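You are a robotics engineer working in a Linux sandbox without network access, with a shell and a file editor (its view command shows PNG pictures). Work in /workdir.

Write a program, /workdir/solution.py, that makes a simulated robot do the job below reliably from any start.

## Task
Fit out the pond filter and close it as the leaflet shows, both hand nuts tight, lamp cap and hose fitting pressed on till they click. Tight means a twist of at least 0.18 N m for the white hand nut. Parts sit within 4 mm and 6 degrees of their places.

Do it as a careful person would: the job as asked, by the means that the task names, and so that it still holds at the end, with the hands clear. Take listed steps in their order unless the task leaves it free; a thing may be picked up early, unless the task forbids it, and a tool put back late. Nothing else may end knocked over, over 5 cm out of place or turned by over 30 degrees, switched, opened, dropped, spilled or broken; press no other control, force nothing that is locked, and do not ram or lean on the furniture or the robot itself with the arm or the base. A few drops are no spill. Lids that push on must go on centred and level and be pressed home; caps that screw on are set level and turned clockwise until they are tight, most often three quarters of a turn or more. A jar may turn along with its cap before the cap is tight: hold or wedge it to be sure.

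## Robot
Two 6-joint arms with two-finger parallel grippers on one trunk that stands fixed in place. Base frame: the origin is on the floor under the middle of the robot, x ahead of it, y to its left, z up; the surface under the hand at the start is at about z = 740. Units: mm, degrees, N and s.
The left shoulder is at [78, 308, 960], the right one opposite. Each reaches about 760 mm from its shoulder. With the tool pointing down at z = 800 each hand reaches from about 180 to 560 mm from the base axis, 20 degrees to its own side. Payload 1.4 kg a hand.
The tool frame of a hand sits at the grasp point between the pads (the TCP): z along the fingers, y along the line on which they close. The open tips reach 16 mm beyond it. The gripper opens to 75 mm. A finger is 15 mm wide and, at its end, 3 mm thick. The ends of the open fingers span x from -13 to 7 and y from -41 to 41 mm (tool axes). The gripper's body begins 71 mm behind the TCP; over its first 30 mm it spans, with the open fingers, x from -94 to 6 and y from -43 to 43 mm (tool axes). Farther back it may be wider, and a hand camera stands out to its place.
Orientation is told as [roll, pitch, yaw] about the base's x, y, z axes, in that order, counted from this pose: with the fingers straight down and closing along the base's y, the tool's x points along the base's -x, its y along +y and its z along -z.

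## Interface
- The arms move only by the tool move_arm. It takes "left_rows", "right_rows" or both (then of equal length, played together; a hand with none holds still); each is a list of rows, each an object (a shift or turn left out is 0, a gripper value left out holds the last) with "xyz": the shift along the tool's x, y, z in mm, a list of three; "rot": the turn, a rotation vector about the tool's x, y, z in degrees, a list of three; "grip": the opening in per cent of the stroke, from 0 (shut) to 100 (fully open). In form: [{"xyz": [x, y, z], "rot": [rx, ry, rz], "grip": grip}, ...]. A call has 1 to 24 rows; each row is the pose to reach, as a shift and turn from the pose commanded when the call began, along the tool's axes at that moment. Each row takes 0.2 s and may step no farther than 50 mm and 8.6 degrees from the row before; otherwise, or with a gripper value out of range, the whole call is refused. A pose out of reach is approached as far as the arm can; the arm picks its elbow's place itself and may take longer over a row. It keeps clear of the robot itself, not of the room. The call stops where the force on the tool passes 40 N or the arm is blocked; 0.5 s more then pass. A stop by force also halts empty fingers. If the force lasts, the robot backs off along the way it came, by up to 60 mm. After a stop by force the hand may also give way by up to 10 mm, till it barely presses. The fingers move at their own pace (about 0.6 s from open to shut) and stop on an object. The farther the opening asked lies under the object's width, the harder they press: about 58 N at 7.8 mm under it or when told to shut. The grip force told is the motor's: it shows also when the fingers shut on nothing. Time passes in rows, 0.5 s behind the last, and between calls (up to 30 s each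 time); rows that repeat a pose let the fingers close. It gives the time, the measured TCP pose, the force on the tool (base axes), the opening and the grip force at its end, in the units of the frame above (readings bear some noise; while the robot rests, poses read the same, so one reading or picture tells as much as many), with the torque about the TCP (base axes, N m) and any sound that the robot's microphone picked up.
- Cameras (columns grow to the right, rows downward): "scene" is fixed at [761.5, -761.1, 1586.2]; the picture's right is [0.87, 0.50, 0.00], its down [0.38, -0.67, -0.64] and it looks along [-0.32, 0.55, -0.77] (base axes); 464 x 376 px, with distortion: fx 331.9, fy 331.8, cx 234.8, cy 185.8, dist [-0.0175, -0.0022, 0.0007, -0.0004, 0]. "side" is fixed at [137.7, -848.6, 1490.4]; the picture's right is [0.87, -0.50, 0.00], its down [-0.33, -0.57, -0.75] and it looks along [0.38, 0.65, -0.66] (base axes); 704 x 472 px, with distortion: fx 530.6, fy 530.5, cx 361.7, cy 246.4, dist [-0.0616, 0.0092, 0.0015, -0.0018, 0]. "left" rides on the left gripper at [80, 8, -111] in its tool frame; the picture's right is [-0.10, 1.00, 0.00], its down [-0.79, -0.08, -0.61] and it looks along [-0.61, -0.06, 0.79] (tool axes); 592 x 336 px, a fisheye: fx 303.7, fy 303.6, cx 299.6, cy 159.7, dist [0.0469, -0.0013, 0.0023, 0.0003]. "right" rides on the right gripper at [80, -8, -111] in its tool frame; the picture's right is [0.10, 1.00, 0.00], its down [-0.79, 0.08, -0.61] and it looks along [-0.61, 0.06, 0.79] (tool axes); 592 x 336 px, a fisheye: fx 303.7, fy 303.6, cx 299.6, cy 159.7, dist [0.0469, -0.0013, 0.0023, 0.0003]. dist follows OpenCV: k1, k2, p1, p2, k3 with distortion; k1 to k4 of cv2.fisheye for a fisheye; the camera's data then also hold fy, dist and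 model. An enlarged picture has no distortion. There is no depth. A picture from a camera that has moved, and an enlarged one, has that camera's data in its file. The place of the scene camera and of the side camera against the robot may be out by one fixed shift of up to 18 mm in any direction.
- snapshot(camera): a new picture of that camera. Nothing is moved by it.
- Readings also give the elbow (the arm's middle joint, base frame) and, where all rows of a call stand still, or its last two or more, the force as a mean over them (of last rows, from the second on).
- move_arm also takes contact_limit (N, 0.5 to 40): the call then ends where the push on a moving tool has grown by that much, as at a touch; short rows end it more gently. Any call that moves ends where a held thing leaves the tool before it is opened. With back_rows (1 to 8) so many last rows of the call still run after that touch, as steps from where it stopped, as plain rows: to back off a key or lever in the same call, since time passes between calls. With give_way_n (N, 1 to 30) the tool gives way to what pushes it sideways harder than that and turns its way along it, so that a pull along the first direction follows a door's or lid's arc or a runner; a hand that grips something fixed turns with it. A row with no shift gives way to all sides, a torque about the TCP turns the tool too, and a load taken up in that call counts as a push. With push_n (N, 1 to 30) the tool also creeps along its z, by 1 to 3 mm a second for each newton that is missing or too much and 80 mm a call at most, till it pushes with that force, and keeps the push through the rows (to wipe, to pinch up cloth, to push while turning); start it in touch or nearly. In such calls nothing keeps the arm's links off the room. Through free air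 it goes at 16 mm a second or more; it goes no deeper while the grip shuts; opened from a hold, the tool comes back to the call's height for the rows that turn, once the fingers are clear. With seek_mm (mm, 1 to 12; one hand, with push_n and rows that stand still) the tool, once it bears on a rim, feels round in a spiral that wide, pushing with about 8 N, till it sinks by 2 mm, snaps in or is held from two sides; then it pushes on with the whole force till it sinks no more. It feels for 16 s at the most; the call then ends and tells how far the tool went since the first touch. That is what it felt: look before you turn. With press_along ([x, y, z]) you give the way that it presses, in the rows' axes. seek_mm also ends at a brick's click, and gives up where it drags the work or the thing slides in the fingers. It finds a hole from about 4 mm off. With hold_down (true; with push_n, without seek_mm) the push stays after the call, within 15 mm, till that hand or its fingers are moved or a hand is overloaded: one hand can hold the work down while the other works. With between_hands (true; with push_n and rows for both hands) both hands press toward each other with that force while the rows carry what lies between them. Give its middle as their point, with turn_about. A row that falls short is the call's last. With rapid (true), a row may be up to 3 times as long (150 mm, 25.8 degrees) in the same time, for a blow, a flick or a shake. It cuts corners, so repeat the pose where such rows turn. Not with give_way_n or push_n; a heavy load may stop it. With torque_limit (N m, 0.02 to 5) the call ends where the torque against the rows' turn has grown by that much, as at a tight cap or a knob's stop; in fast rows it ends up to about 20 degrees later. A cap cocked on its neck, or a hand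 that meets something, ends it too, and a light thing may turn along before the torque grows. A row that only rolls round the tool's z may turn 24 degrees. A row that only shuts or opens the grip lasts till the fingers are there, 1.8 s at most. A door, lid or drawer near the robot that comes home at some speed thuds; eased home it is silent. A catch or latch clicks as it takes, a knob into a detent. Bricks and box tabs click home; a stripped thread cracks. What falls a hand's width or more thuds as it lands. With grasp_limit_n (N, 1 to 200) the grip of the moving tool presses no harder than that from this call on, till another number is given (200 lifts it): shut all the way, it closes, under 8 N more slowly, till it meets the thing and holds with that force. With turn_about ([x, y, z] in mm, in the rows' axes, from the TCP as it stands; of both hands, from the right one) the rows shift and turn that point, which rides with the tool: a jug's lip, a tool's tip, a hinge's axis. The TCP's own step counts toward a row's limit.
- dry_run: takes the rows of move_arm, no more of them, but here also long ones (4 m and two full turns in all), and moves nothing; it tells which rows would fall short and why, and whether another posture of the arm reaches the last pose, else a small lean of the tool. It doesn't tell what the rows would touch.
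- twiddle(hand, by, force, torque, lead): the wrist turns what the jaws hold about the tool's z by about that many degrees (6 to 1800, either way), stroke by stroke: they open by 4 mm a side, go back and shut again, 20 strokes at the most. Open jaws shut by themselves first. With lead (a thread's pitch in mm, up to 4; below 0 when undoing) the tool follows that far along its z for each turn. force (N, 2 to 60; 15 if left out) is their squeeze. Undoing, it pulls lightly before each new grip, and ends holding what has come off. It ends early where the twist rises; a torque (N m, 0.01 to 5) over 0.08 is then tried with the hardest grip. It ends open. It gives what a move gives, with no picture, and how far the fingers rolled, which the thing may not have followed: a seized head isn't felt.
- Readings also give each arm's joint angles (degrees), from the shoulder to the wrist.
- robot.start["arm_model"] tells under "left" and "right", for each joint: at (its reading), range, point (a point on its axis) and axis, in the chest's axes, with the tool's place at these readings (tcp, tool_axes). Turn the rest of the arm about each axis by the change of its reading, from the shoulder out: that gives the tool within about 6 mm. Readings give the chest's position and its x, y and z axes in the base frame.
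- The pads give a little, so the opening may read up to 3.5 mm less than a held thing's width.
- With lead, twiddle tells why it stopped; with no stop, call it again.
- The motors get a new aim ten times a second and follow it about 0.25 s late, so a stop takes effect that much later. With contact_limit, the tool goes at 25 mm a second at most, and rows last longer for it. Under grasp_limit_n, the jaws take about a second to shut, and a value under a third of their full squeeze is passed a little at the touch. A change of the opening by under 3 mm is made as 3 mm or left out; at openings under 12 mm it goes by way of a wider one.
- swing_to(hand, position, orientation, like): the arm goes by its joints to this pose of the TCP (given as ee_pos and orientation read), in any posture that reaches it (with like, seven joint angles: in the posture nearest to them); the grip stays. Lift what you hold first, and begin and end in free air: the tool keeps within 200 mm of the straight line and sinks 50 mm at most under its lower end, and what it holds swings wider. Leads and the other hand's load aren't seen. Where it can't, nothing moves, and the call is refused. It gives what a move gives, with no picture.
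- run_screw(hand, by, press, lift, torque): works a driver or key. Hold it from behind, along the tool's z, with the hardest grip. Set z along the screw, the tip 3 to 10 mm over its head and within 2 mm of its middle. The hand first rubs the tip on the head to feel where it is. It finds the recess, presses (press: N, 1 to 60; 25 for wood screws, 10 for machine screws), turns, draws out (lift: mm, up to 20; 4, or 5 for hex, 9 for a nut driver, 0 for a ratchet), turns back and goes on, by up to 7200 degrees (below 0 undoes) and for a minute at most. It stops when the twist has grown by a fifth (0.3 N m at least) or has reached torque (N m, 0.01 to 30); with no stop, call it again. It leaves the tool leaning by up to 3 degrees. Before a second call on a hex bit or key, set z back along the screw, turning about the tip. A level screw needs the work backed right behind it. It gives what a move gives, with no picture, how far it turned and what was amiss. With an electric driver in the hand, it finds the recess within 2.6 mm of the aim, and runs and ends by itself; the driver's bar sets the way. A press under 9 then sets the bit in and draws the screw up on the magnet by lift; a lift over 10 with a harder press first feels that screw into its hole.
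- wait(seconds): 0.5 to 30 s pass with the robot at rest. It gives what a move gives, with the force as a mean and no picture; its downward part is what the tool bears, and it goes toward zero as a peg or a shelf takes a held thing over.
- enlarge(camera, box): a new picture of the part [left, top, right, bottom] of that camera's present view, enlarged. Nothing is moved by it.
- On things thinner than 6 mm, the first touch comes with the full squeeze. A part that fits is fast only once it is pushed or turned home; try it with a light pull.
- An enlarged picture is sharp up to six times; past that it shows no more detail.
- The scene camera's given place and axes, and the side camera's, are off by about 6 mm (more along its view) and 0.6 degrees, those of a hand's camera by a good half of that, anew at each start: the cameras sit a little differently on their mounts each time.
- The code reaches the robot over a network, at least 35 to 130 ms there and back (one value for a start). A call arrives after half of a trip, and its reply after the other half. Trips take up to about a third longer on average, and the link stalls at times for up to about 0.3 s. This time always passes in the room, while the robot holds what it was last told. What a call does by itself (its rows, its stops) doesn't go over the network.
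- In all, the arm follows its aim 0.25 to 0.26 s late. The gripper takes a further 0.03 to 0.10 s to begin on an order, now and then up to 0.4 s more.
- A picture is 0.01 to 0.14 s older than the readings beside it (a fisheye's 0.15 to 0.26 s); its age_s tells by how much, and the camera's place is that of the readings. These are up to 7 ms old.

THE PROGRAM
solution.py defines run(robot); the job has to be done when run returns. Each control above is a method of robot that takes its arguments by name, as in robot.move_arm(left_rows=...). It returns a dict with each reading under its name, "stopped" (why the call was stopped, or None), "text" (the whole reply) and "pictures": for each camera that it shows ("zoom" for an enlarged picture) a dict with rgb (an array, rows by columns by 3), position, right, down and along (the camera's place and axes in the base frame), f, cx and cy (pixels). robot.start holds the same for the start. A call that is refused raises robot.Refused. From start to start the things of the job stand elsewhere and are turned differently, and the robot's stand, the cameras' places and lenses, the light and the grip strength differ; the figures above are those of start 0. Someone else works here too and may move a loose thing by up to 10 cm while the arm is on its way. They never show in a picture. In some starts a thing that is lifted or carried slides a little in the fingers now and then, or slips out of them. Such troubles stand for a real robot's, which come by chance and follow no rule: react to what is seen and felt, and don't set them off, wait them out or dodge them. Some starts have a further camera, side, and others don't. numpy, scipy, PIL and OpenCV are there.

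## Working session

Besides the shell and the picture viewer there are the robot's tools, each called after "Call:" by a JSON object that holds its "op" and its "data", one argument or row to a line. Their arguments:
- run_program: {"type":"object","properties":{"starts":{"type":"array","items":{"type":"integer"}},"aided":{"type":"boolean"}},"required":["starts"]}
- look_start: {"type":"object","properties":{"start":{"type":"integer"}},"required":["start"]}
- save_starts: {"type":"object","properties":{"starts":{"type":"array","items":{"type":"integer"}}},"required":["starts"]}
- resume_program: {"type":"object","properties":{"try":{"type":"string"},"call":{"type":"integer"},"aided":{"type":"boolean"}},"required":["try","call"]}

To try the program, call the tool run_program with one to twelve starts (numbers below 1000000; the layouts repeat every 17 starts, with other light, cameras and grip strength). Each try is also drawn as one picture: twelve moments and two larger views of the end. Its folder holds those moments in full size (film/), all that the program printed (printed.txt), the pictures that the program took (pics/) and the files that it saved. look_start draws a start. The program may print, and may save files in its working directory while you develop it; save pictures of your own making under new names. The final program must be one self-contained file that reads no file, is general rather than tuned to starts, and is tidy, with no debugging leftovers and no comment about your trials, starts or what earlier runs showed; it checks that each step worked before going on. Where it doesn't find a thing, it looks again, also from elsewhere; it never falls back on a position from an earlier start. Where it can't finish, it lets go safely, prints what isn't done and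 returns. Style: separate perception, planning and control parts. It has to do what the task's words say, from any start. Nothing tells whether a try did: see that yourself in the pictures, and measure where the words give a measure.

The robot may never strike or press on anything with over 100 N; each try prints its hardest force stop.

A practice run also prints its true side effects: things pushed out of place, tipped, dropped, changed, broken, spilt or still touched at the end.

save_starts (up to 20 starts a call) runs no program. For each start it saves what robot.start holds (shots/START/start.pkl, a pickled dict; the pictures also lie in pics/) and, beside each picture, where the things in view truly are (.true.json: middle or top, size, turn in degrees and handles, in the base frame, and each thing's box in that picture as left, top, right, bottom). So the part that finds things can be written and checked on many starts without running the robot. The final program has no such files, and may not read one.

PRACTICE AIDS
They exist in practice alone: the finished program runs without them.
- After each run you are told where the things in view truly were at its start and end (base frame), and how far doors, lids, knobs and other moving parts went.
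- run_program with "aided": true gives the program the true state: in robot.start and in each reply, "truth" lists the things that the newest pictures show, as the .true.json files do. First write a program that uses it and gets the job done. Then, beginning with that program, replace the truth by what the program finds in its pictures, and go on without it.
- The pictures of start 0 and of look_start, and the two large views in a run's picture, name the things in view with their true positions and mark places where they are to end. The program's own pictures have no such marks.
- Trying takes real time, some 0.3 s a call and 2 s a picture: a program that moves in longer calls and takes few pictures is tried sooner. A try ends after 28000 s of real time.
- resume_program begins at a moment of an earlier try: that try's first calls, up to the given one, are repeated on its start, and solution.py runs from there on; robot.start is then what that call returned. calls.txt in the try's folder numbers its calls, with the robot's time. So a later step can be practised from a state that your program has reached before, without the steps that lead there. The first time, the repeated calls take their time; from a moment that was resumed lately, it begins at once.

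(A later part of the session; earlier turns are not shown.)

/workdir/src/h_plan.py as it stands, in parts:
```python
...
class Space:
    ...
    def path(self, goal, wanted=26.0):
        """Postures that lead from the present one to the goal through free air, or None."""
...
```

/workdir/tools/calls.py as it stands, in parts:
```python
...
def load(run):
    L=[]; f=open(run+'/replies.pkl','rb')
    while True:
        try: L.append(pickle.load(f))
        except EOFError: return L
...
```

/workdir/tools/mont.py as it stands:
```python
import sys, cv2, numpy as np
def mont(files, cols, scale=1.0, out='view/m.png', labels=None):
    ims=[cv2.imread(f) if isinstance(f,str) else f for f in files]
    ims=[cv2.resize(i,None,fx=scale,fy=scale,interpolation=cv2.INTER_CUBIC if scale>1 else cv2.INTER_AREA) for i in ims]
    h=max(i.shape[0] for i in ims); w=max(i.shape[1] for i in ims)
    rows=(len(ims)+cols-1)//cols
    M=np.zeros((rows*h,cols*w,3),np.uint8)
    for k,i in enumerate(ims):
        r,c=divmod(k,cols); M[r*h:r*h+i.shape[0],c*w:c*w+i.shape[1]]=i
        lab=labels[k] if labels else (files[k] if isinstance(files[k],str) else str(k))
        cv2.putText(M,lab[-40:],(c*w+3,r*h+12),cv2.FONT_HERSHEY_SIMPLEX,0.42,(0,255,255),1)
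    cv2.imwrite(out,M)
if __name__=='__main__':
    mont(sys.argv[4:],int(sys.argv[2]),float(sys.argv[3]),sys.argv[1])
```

```bash
cd /workdir && cat > tools/lg.sh <<'E'
#!/bin/bash
# lg.sh run from to : compact log
awk -v a=${2:-0} -v b=${3:-99999} '$1+0>=a && $1+0<=b && $1 ~ /^[0-9]+$/' /workdir/runs/$1/log.txt | awk '{ if ($3=="settle") {n++; last=$0; next} if (n) {sub(/settle/,"settle x" n,last); print last; n=0} print }' | sed -e 's/np.float64//g; s/array//g; s/  */ /g' | cut -c1-${4:-170}
E
chmod +x tools/lg.sh; tools/lg.sh 013_start0 84; python tools/mont.py view/m.png 5 0.53 $(ls runs/013_start0/ov/*.jpg | tail -10) $(ls runs/013_start5/ov/*.jpg | tail -5)
```

```text
 84 146 dropped 99 94.24
 84 146 settle x1 [-0.2 0.1 -0.1 0.8 0.8 0.2]
 85 146 track r tank sup 0.99 mer 0.99 n 265 [-0.4 0.2 -0.2] [ 0.1 0. -0. ]
 85 146 track r white divider sup 0.87 mer 0.87 n 157 [ 0. -0.5 0.6] [-0.3 0. 0. ]
 86 146 track l tank sup 0.68 mer 0.68 n 244 [0.2 0.9 1. ] [ 0. -0. 0.1]
 86 146 track l white divider sup 0.90 mer 0.90 n 280 [ 0.1 1.3 -0.6] [ 0.4 -0. -0.1]
 86 146 inspect white divider [-0.4 0.3 94.2] [-0.6 -0.7 -0.3] sd [0.2 0.2 0.2] [0.1 0.1 0.1] grip [0.6 0.2 1.5 0. 0.1 0.1]
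 89 152 settle x4 [-0.1 0.4 0.3 0.8 0.8 0.5]
 90 154 dropped 88 82.23
 95 164 press 6.0 [ 3. 1.3 9.4 -10. 110. 20. ] [ 503.7 -101.6 829.4]
 96 165 seated -0.97
 97 165 track r tank sup 0.77 mer 0.77 n 344 [-1.5 -1. -1.1] [ 0.1 -0.1 0. ]
 97 165 track r white divider sup 0.94 mer 0.94 n 96 [ 0.1 -0.4 0.4] [-0.3 -0. -0. ]
 98 165 track l tank sup 0.77 mer 0.77 n 558 WIDE [0.5 3.5 0.2] [ 0.3 -0. -0.1]
 98 165 track l white divider sup 0.97 mer 0.97 n 106 [0.1 0.8 0.6] [ 0.6 0. -0.1]
 98 165 inspect white divider [-0.8 -1.8 0.7] [0.1 0.2 0.1] sd [0.5 0.4 0.2] [0.1 0.1 0.1] grip [ 0.6 0.1 0.9 0. -0.2 0.1]
 102 171 track r tank sup 0.43 mer 0.43 n 269 [-0.5 -8.7 -6.4] [-1.1 -0.2 -0.2]
 102 171 track r white divider sup 0.74 mer 0.74 n 219 [-0.9 -1.4 -0.2] [-0. -0.1 0. ]
 103 171 track l tank sup 0.79 mer 0.79 n 606 [-0.4 0.1 0.4] [0. 0. 0.]
 103 171 track l white divider sup 1.00 mer 1.00 n 137 [0. 0.1 0.3] [-0. 0.1 -0. ]
 103 171 left white divider [-0.9 -2. 0.9] [0.2 0.2 0. ] sd [0.8 0.7 0.3] [0.2 0.4 0.5] grip 
 103 171 == BEGIN brush 1 cpu 22
 103 171 leg ([('left', ([597., 10., 748.]), 45)], (14.0))
 106 176 track l brush 1 sup 0.58 mer 0.58 n 171 [ 3. -0.7 0.8] [ 0.2 0. -0.2]
 108 178 track l brush 1 sup 0.58 mer 0.58 n 187 [-0.6 -0.2 -1.2] [-0.1 0.3 -0. ]
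 108 178 settle x1 [ 0.6 -0.6 0.4 0. 0. -0.1]
 110 180 track l brush 1 sup 0.57 mer 0.57 n 197 [-0. 1. -0.9] [0.1 0.2 0.1]
 110 180 settle x1 [ 0.5 0.8 -0.9 0.1 0.1 0. ]
 111 182 shut 13.9 15 33.5
 117 200 track l tank sup 0.93 mer 0.93 n 170 [-2.3 -2.1 0.3] [-0.2 0.3 0.3]
 117 200 track l brush 1 sup 0.78 mer 0.78 n 172 [0.7 0.3 0. ] [ 0.2 -0.3 -0. ]
 118 200 track r tank sup 0.85 mer 0.85 n 302 [-0.2 -2.3 -1. ] [-0.4 0.1 -0.1]
 118 200 track r brush 1 sup 0.87 mer 0.87 n 141 [-0.5 0.6 0.8] [-0.1 -0.3 0.1]
 118 200 inspect brush 1 [ 4.9 5.1 111. ] [ 0.9 -0.3 -0.5] sd [0.2 0.2 0.2] [0.1 0.1 0.7] grip [ 0.5 0. 1.1 -0.2 -0.3 0.2]
 119 202 settle x1 [ 0.3 0.6 0.2 0.5 -0.3 -0. ]
 120 204 dropped 99 94.03
 123 210 settle x1 [ 0. 0.9 -0.1 0.5 -0. -0. ]
 124 210 track l tank sup 0.81 mer 0.81 n 275 [ 1.5 -1.1 0.4] [ 0. 0.2 -0.1]
 124 210 track l brush 1 sup 0.60 mer 0.60 n 173 [ 0.3 -0.1 -0.2] [-0. -0.2 -0. ]
 125 210 track r tank sup 0.89 mer 0.89 n 302 [ 0.2 -0.3 -0.6] [-0.1 0.1 -0.1]
 125 210 track r brush 1 sup 0.78 mer 0.78 n 72 WIDE [ 3.7 -1.1 0.8] [-0.6 -3. -0. ]
 125 210 inspect brush 1 [-1.4 5.2 33.4] [ 3.1 -0. 0.1] sd [0.3 0.6 0.3] [0.3 0.2 1.2] grip [ 1.2 -0.1 0.3 0.3 -3.6 -0.2]
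 127 215 settle x3 [-0.8 -0.1 -0.3 -0.6 -0.4 0.1]
 128 217 dropped 27 25.35
 129 219 press 6.0 [ 2.6 -0.6 3.4 -60. 130. -20. ] [581.3 12.3 838.2]
 130 220 pushed 27 3.46
 132 224 press 5.0 [ 1.4 -1. 8. 0. 90. 0. ] [582.8 11.7 835.4]
 133 225 press 10.0 [ 1.8 -1.2 13.4 30. 90. 10. ] [581.3 11.8 834.3]
 134 227 seated 0.69
 135 227 track l tank sup 0.78 mer 0.78 n 218 [-0.9 -0.7 -0.5] [-0.1 -0.2 0.1]
 135 227 track l brush 1 sup 0.60 mer 0.60 n 156 [-0.7 -0.1 0.1] [-0.1 0.1 -0. ]
 136 227 track r tank sup 0.91 mer 0.91 n 251 [ 0.3 -0.5 -0.6] [-0. 0. 0.]
 136 227 inspect brush 1 [ 1.9 -5.5 1.7] [-0.8 -0.2 -0.5] sd [0.4 0.3 0.2] [0.1 0.2 1.2] grip [ 1.5 -0. -0.2 0.3 -3.5 -0.3]
 140 233 track l tank sup 0.96 mer 0.96 n 277 [-1. -0.3 0.5] [-0. 0.3 0. ]
 140 233 track l brush 1 sup 0.75 mer 0.75 n 171 [ 3.4 2. -0.8] [0.8 0.5 0.1]
 141 233 track r tank sup 0.94 mer 0.94 n 329 [ 0.2 -0.3 -0.3] [ 0. 0.1 -0. ]
 141 233 track r brush 1 sup 0.85 mer 0.85 n 43 [ 1.9 -0.1 0.1] [ 0.8 -0.5 -0. ]
 141 233 left brush 1 [-1. -1.3 1.3] [-1.3 1.4 -0.4] sd [0.4 0.5 0.3] [0.3 0.3 1.5] grip 
 141 233 == BEGIN brush 2 cpu 25
 141 233 leg ([('left', ([510., 39., 747.]), 23)], (8.3))
 144 237 track l brush 2 sup 0.63 mer 0.63 n 218 [-1.4 0.9 -2.1] [0.1 0.4 0.1]
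 146 240 track l brush 2 sup 0.60 mer 0.60 n 244 [-0.8 0.6 -0.9] [0.2 0.1 0. ]
 146 240 settle x1 [ 0.5 -0.7 0.6 -0. -0.1 0. ]
 148 242 track l brush 2 sup 0.61 mer 0.61 n 246 [-0. 0.3 -0.6] [0.1 0. 0. ]
 151 247 settle x4 [-0.6 -0.3 1. 0.1 0.2 -0.4]
 152 249 shut 13.9 15 33.8
 156 259 track l tank sup 0.86 mer 0.86 n 278 [-2.9 -0.4 0.7] [-0.1 -0. 0.2]
 156 259 track l brush 2 sup 0.62 mer 0.62 n 212 [ 1.5 0.4 -0.6] [ 0.2 -0.7 0. ]
 157 259 track r tank sup 0.80 mer 0.80 n 262 [-1.4 -2. 0. ] [-0.2 0.1 0.1]
 157 259 track r brush 2 sup 0.81 mer 0.81 n 172 [-1.2 0.1 0.6] [-0. 0.1 0. ]
 157 259 inspect brush 2 [ 3.9 1. 117.7] [ 1.1 -0.1 -0.1] sd [0.2 0.2 0.2] [0.1 0.1 0.7] grip [ 0.2 0.1 -1. -0. -0.3 0. ]
 159 264 settle x2 [ 0.3 0.6 -0.3 0.3 0.2 -0.1]
 160 266 dropped 99 92.82
 164 274 settle x2 [ 0.7 0.3 0.4 0.4 0.2 -0. ]
 165 274 track l tank sup 0.75 mer 0.75 n 474 [-0.2 -0.5 0.4] [-0.1 0.1 0.2]
 165 274 track l brush 2 sup 0.69 mer 0.69 n 116 WIDE [-3.4 -4.9 -1.5] [-3.7 3.9 -0. ]
 166 274 track r tank sup 0.74 mer 0.74 n 301 [-0.3 -0.6 -1.1] [-0.1 -0. -0. ]
 166 274 track r brush 2 sup 0.70 mer 0.70 n 100 WIDE [ 3.7 -0.1 1.4] [ 0.5 -4.8 -0.2]
 166 274 inspect brush 2 [ 4. 1.5 30.9] [ 0.2 -3.8 5.7] sd [0.3 0.5 0.3] [0.3 0.2 1.6] grip [ 1.2 0.4 -0.9 3.1 -0.3 -1.2]
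 167 277 settle x2 [ 0.4 0. 0.3 -0.2 0.1 -0.1]
 168 279 dropped 27 21.91
 170 282 press 5.0 [ 0.9 -0.2 8.1 -60. -70. 20. ] [504.6 37.9 834.7]
 171 284 press 10.0 [ -1.7 0.7 12.8 -110. -140. -10. ] [503.6 37.7 834.1]
 172 285 seated 1.0
 173 285 track l tank sup 0.84 mer 0.84 n 521 [ 0.8 -0.8 1.7] [-0.1 -0.2 -0.2]
 173 285 track l brush 2 sup 0.75 mer 0.73 n 21 [1.3 0.2 1.1] [ 0.3 -0.5 -0.1]
 174 285 track r tank sup 0.70 mer 0.70 n 244 [-0. -0.2 -0.6] [-0. -0. -0.]
 174 285 track r brush 2 sup 0.67 mer 0.67 n 12 WIDE [-13. -2.6 1.2] [-1.5 8. 0.4]
 174 285 inspect brush 2 [ 3.4 -11.1 2.9] [-7.5 0.2 0.3] sd [1.4 1.4 0.6] [1. 1.4 1.9] grip [ 0. 0.1 -4. 2.4 7.2 -1. ]
 174 285 Traceback (most recent call last):
```

View /workdir/view/m.png

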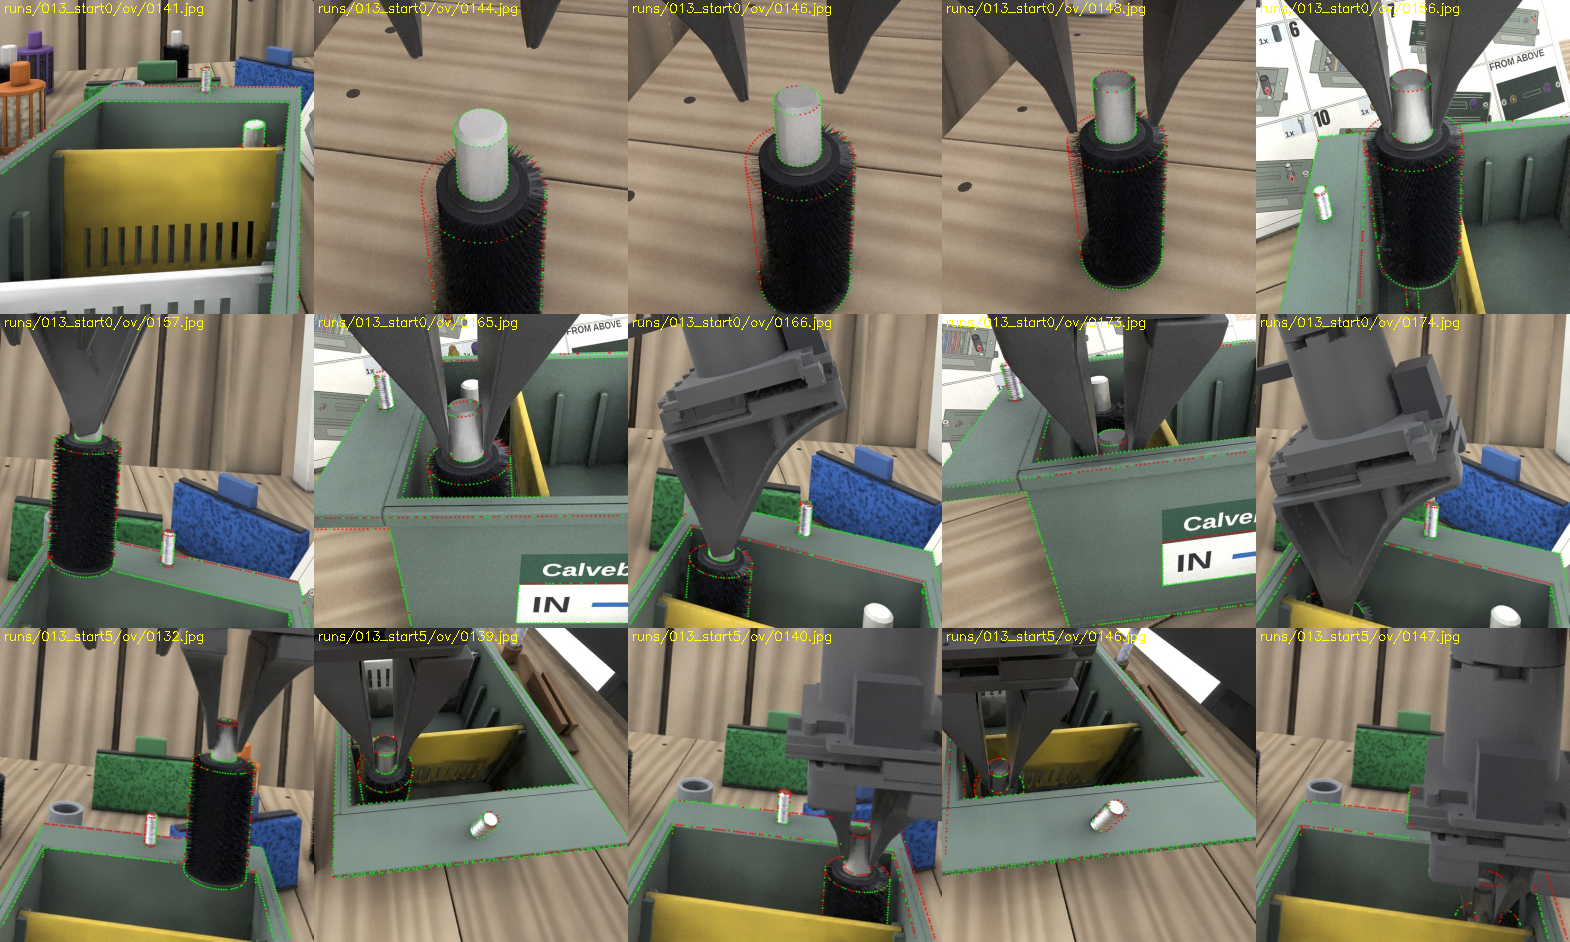

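```bash
cd /workdir && tools/lg.sh 013_start5 126 | grep -v settle; cat tools/geo.py; python - <<'E'
import cv2,numpy as np,sys
sys.path.insert(0,'tools')
from mont import mont
g=lambda f:(255*(cv2.imread(f)[::-1,::-1]/255.)**.6).astype(np.uint8)
mont([g('runs/013_start0/pics/148_zoom.png'),g('runs/013_start0/pics/157_zoom.png'),cv2.imread('runs/013_start5/ov/0132.jpg')],3,.9,labels=['']*3)
E
```

```text
 131 230 track l tank sup 0.82 mer 0.82 n 411 [0.3 3.3 3.1] [ 0.5 -0.1 -0.1]
 131 230 track l brush 1 sup 0.62 mer 0.62 n 156 [-0.4 -0.4 0.1] [-0.2 -0.2 -0. ]
 132 230 track r tank sup 0.80 mer 0.80 n 286 [-2.8 -1.3 1.7] [-0.2 0.4 0.2]
 132 230 track r brush 1 sup 0.70 mer 0.70 n 180 [-0.1 0.2 -0.6] [ 0.1 0.1 -0. ]
 132 230 inspect brush 1 [ 1. -3.7 108.7] [-0.9 -0.2 0.1] sd [0.2 0.2 0.2] [0.1 0.1 0.7] grip [ 0.9 0.1 0.8 0.2 -0.5 0. ]
 135 237 dropped 99 91.88
 139 244 track l tank sup 0.91 mer 0.91 n 335 [-0.2 2.2 2.7] [0.2 0.1 0. ]
 139 244 track l brush 1 sup 0.64 mer 0.64 n 93 [-0.5 -0.2 0.2] [-0.1 0.3 0. ]
 140 244 track r tank sup 0.61 mer 0.61 n 325 [ 0. -0.5 0.2] [-0. -0. -0.]
 140 244 track r brush 1 sup 0.55 mer 0.55 n 116 [ 0. -0.3 -0.8] [-0.1 0.2 0. ]
 140 244 inspect brush 1 [ 0.6 1.9 30.6] [0.2 0.2 0.1] sd [0.4 0.3 0.4] [0.1 0.3 0.7] grip [ 1. 0.1 0.7 0.2 -0.1 0. ]
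 141 246 dropped 27 20.59
 143 250 press 5.0 [ -0.4 0.7 8. -10. 140. 10. ] [456.1 134.9 833.2]
 144 252 press 10.0 [ 1.4 -0.7 14.9 50. 250. 40. ] [456.7 135.1 832. ]
 145 253 seated 1.07
 146 253 track l tank sup 0.78 mer 0.78 n 323 [ 0.4 -0.9 -0.8] [-0.3 -0. 0.1]
 146 253 track l brush 1 sup 0.33 mer 0.25 n 50 [0.2 0.1 0. ] [ 0.1 -0.1 -0. ]
 147 253 track r tank sup 0.68 mer 0.68 n 224 [0.6 0.2 0.3] [ 0.1 -0.1 0.1]
 147 253 track r brush 1 sup 0.22 mer 0.15 n 42 [ 0.1 -0.3 -0.1] [-0. -0. 0.]
 147 253 Traceback (most recent call last):
from dev import *
def georefine(make,P,views,free,rounds=3,reach=(8,5,4),cov=spread(1.5,0.4),prior=3.0):
    """views: list of dict(pic,frame,others); frames are refitted."""
    P=dict(P)
    for rd in range(rounds):
        data=[]; cache={}
        for v in views:
            a=v.get('arg',())
            if a not in cache: cache[a]=make(P,*a),[make({**P,k:P[k]+1e-4},*a) for k in free]
            S,Ss=cache[a]
            c=v.get('cov',cov)
            f=Fit(v['pic'],S,v['frame'],c,v['others']); v['support']=f.support; v['fit']=f
            if f.support<0.35: continue
            v['frame']=f.frame
            o=Outline(v['pic'],S,f.frame,v['others'],spacing=3); eye=inverse(o.view)[:3,3]; E=S.edges(eye)[:,:3]
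            from scipy.spatial import cKDTree
            idx=cKDTree(E).query(o.points)[1]; M=o.motion(o.view); sl=np.einsum('pi,pij->pj',o.across,M)
            G=[]
            for s in Ss:
                E2=s.edges(eye)[:,:3]
                G.append(((E2[idx]-E[idx])*sl[:,:3]).sum(1)/1e-4 if E2.shape==E.shape else 0*idx)
            data.append((sl,np.array(G).T,*o.candidates(reach[min(rd,len(reach)-1)]),np.linalg.inv(c+1e-10*np.eye(6))))
        g=np.zeros(len(free)); xs=[np.zeros(6) for d in data]; r=reach[min(rd,len(reach)-1)]
        for w in (r/2,r/2,r/3,r/3,r/4,1.2,1,.8,.8,.8):
            H=np.eye(len(free))/prior**2; b=-g/prior**2; keep=[]
            for (sl,G,off,wt,pr),x in zip(data,xs):
                m=off-(sl@x+G@g)[:,None]; sh=wt*np.exp(-.5*(m/w)**2); t=sh.sum(1); pull=(sh*m).sum(1)/(t+1e-9); W=t/(t+.08)/w**2*0.2
                A=np.linalg.inv(sl.T@(W[:,None]*sl)+pr); Bm=sl.T@(W[:,None]*G); bx=sl.T@(W*pull)-pr@x
                H+=G.T@(W[:,None]*G)-Bm.T@A@Bm; b+=G.T@(W*pull)-Bm.T@A@bx; keep.append((A,Bm,bx))
            d=np.linalg.solve(H,b); g+=d
            for x,(A,Bm,bx) in zip(xs,keep): x+=A@(bx-Bm@d)
        for k,d in zip(free,g): P[k]+=d
        sd=np.sqrt(np.diag(np.linalg.inv(H)))
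        if rd==rounds-1: print(len(data),'views, support %.2f'%np.mean([v['support'] for v in views]),' '.join('%s=%.2f(%.2f)'%(k,P[k],s) for k,s in zip(free,sd)))
    return P
def aspic(p): return dict(rgb=np.clip(p.rgb,0,255).astype(np.uint8),position=p.frame[:3,3],right=p.frame[:3,0],down=p.frame[:3,1],along=p.frame[:3,2],f=p.focal,cx=p.middle[0],cy=p.middle[1])

def pinhole(p,f=300,size=(592,400)):
    if 'dist' not in p: return p
    K=np.array([[p['f'],0,p['cx']],[0,p['fy'],p['cy']],[0,0,1]]); N=np.array([[f,0,size[0]/2],[0,f,size[1]/2],[0,0,1.]])
    m=(cv2.fisheye if len(p['dist'])==4 else cv2).initUndistortRectifyMap(K,np.array(p['dist'],float),np.eye(3),N,size,cv2.CV_32FC1)
    q={k:v for k,v in p.items() if k!='dist'}; q.update(rgb=cv2.remap(p['rgb'],*m,cv2.INTER_CUBIC,borderMode=cv2.BORDER_REPLICATE),f=f,cx=size[0]/2,cy=size[1]/2); return q
def grouped(make,P,views,free,reach=(5,4,4),prior=3.0):
    """views share a step per v['group'] (in the body's axes); v['cov'] is the prior of the step about v['frame0']."""
    from scipy.spatial import cKDTree
    P=dict(P); gs=sorted({v['group'] for v in views}); n=len(free); N=n+6*len(gs)
    for r in reach:
        data=[]; cache={}
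        for v in views:
            a=v.get('arg',())
            if a not in cache: cache[a]=make(P,*a),[make({**P,k:P[k]+1e-4},*a) for k in free]
            S,Ss=cache[a]; o=Outline(v['pic'],S,v['frame'],v['others'],spacing=3); eye=inverse(o.view)[:3,3]; E=S.edges(eye)[:,:3]
            idx=cKDTree(E).query(o.points)[1]; sl=np.einsum('pi,pij->pj',o.across,o.motion(o.view)); A=np.zeros((len(sl),N))
            for k,s in enumerate(Ss):
                E2=s.edges(eye)[:,:3]
                if E2.shape==E.shape: A[:,k]=((E2[idx]-E[idx])*sl[:,:3]).sum(1)/1e-4
            j=n+6*gs.index(v['group']); A[:,j:j+6]=sl; data.append((A,*o.candidates(r))); v['outline']=o
        A,off,wt=(np.vstack(d) for d in zip(*data)); pr=np.eye(N)/prior**2; x0=np.zeros(N)
        for v in views:
            j=n+6*gs.index(v['group']); pr[j:j+6,j:j+6]=np.linalg.inv(v['cov']+1e-10*np.eye(6)); x0[j:j+6]=step_between(v['frame0'],v['frame'])
        x=np.zeros(N)
        for w in (r/2,r/2,r/3,r/3,r/4,1.2,1,.8,.8,.8):
            m=off-(A@x)[:,None]; sh=wt*np.exp(-.5*(m/w)**2); t=sh.sum(1); pull=(sh*m).sum(1)/(t+1e-9); W=t/(t+.08)/w**2*0.2
            H=A.T@(W[:,None]*A)+pr; x+=np.linalg.solve(H,A.T@(W*pull)-pr@(x+x0))
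        for k,d in zip(free,x): P[k]+=d
        for v in views: j=n+6*gs.index(v['group']); v['frame']=nudged(v['frame'],x[j:j+6])
    print('inl %.2f'%np.mean(t>.1),' '.join('%s=%.2f(%.2f)'%(k,P[k],s) for k,s in zip(free,np.sqrt(np.diag(np.linalg.inv(H))))))
    return P[ WARN:0@0.007] global loadsave.cpp:275 findDecoder imread_('runs/013_start0/pics/148_zoom.png'): can't open/read file: check file path/integrity
Traceback (most recent call last):
  File "<stdin>", line 5, in <module>
  File "<stdin>", line 4, in <lambda>
TypeError: 'NoneType' object is not subscriptable
```

View /workdir/view/m.png

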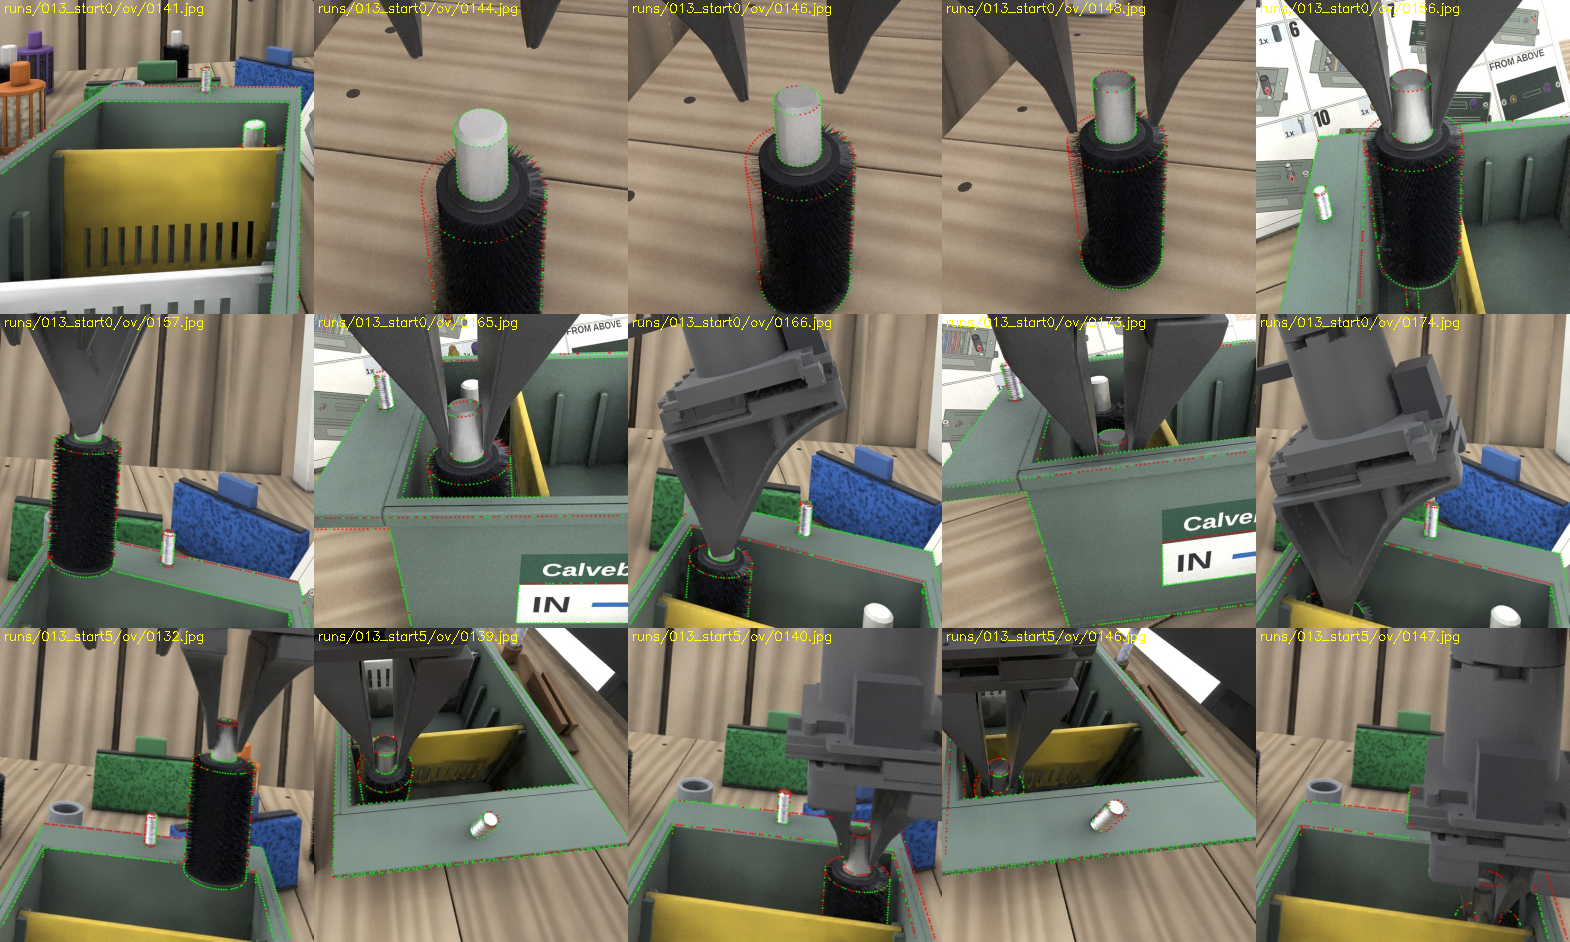

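```bash
cd /workdir && ls runs/013_start0/pics | grep png | tr '\n' ' '; ls -la runs/013_start0/ | head -20; du -sh runs/013_start0
```

```text
000_left.png 000_right.png 000_scene.png 000_side.png 003_zoom.png 006_zoom.png 008_zoom.png 011_zoom.png 013_zoom.png 018_zoom.png 021_zoom.png 023_zoom.png 026_zoom.png 028_zoom.png 033_zoom.png 034_zoom.png 036_zoom.png 038_zoom.png 046_zoom.png 047_zoom.png 050_zoom.png 051_zoom.png 056_zoom.png 057_zoom.png 068_zoom.png 069_zoom.png 074_zoom.png 075_zoom.png 079_zoom.png 080_zoom.png 082_zoom.png 084_zoom.png 092_zoom.png 093_zoom.png 097_zoom.png 098_zoom.png 104_zoom.png 105_zoom.png 118_zoom.png 119_zoom.png 124_zoom.png 125_zoom.png 127_zoom.png 128_zoom.png 131_zoom.png 133_zoom.png 142_zoom.png 143_zoom.png 150_zoom.png 151_zoom.png 162_zoom.png 163_zoom.png 167_zoom.png 168_zoom.png 171_zoom.png 172_zoom.png 174_zoom.png 176_zoom.png 185_zoom.png 186_zoom.png 195_zoom.png 196_zoom.png 204_zoom.png 205_zoom.png total 22128
drwxr-xr-x  5 agent agent    4096 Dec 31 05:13 .
drwxr-xr-x 28 agent agent    4096 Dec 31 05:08 ..
-rw-r--r--  1 agent agent    3425 Jan  1  1970 calls.txt
drwxr-xr-x  2 agent agent    4096 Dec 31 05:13 film
-rw-r--r--  1 agent agent 1440781 Jan  1  1970 film.png
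-rw-r--r--  1 agent agent   13285 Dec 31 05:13 log.txt
drwxr-xr-x  2 agent agent    4096 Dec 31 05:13 ov
drwxr-xr-x  2 agent agent    4096 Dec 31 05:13 pics
-rw-r--r--  1 agent agent     325 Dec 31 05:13 printed.txt
-rw-r--r--  1 agent agent 3039163 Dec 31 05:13 replies.pkl
-rw-r--r--  1 agent agent  109820 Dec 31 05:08 solution.py
-rw-r--r--  1 agent agent 3604067 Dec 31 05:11 state_103.pkl
-rw-r--r--  1 agent agent 3604081 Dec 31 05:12 state_141.pkl
-rw-r--r--  1 agent agent 3604085 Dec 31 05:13 state_174.pkl
-rw-r--r--  1 agent agent 3604055 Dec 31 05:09 state_24.pkl
-rw-r--r--  1 agent agent 3604061 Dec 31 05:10 state_61.pkl
58M	runs/013_start0
```

```bash
cd /workdir && wc -l runs/013_start0/calls.txt; head -30 runs/013_start0/calls.txt | tr '\n' ';'; echo; tail -3 runs/013_start0/calls.txt; python - <<'E'
import sys; sys.path.insert(0,'tools')
from calls import *
L=load('runs/013_start0'); print(len(L)); print(' '.join('%d:%s%s'%(i,n[0],len(k.get('left_rows',k.get('right_rows',[]))) or '') for i,(n,k,r) in enumerate(L[:45])))
E
```

```text
174 runs/013_start0/calls.txt
1 0.8 s swing_to;2 3.0 s move_arm;3 3.1 s enlarge;4 6.9 s move_arm;5 7.0 s enlarge;6 9.6 s move_arm;7 9.6 s enlarge;8 12.3 s move_arm;9 12.3 s enlarge;10 15.0 s move_arm;11 15.0 s enlarge;12 18.0 s move_arm;13 18.8 s swing_to;14 21.8 s move_arm;15 21.8 s enlarge;16 25.6 s move_arm;17 25.7 s enlarge;18 28.3 s move_arm;19 28.4 s enlarge;20 31.0 s move_arm;21 31.0 s enlarge;22 33.6 s move_arm;23 33.7 s enlarge;24 36.7 s move_arm;25 55.5 s move_arm;26 55.5 s enlarge;27 55.7 s enlarge;28 57.6 s move_arm;29 57.6 s enlarge;30 60.2 s move_arm;
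172 285.0 s move_arm
173 285.0 s enlarge
174 285.4 s enlarge
175
0:s 1:s 2:m8 3:e 4:m16 5:e 6:m10 7:e 8:m10 9:e 10:m10 11:e 12:m12 13:s 14:m12 15:e 16:m16 17:e 18:m10 19:e 20:m10 21:e 22:m10 23:e 24:m12 25:m18 26:e 27:e 28:m6 29:e 30:m9 31:e 32:m5 33:m1 34:m10 35:m23 36:m17 37:e 38:e 39:m7 40:e 41:e 42:m6 43:m7 44:m5
```

```bash
cd /workdir; ls; wc -l src/*; cat tools/build.sh; cat dev.json; ls runs
```

```text
__pycache__
backups
dev.json
exp
pics
runs
shots
solution.py
src
start0
tools
view
   101 src/a_head.py
    94 src/a_kinematics.py
   148 src/b_solids.py
    60 src/c_robot.py
   150 src/c_things.py
   295 src/d_vision.py
   140 src/e_filter.py
   148 src/f_map.py
   203 src/g_search.py
   290 src/h_plan.py
    27 src/h_tasks.py
   183 src/i_arm.py
    66 src/j_rig.py
   176 src/k_handling.py
    50 src/l_job.py
  2131 total
#!/bin/bash
cd /workdir; cat src/*.py "$@" > solution.py; python3 -m py_compile solution.py
{"until":"lid"}
002_start0
003_start3
003_start8
004_start8
005_start11
005_start3
006_start3
006_start8
007_start16
008_start0
008_start1
008_start2
008_start3
008_start4
008_start5
008_start6
008_start7
008_start8
009_start10
009_start9
010_start11
011_start0
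012_start0
012_start5
013_start0
013_start5
```

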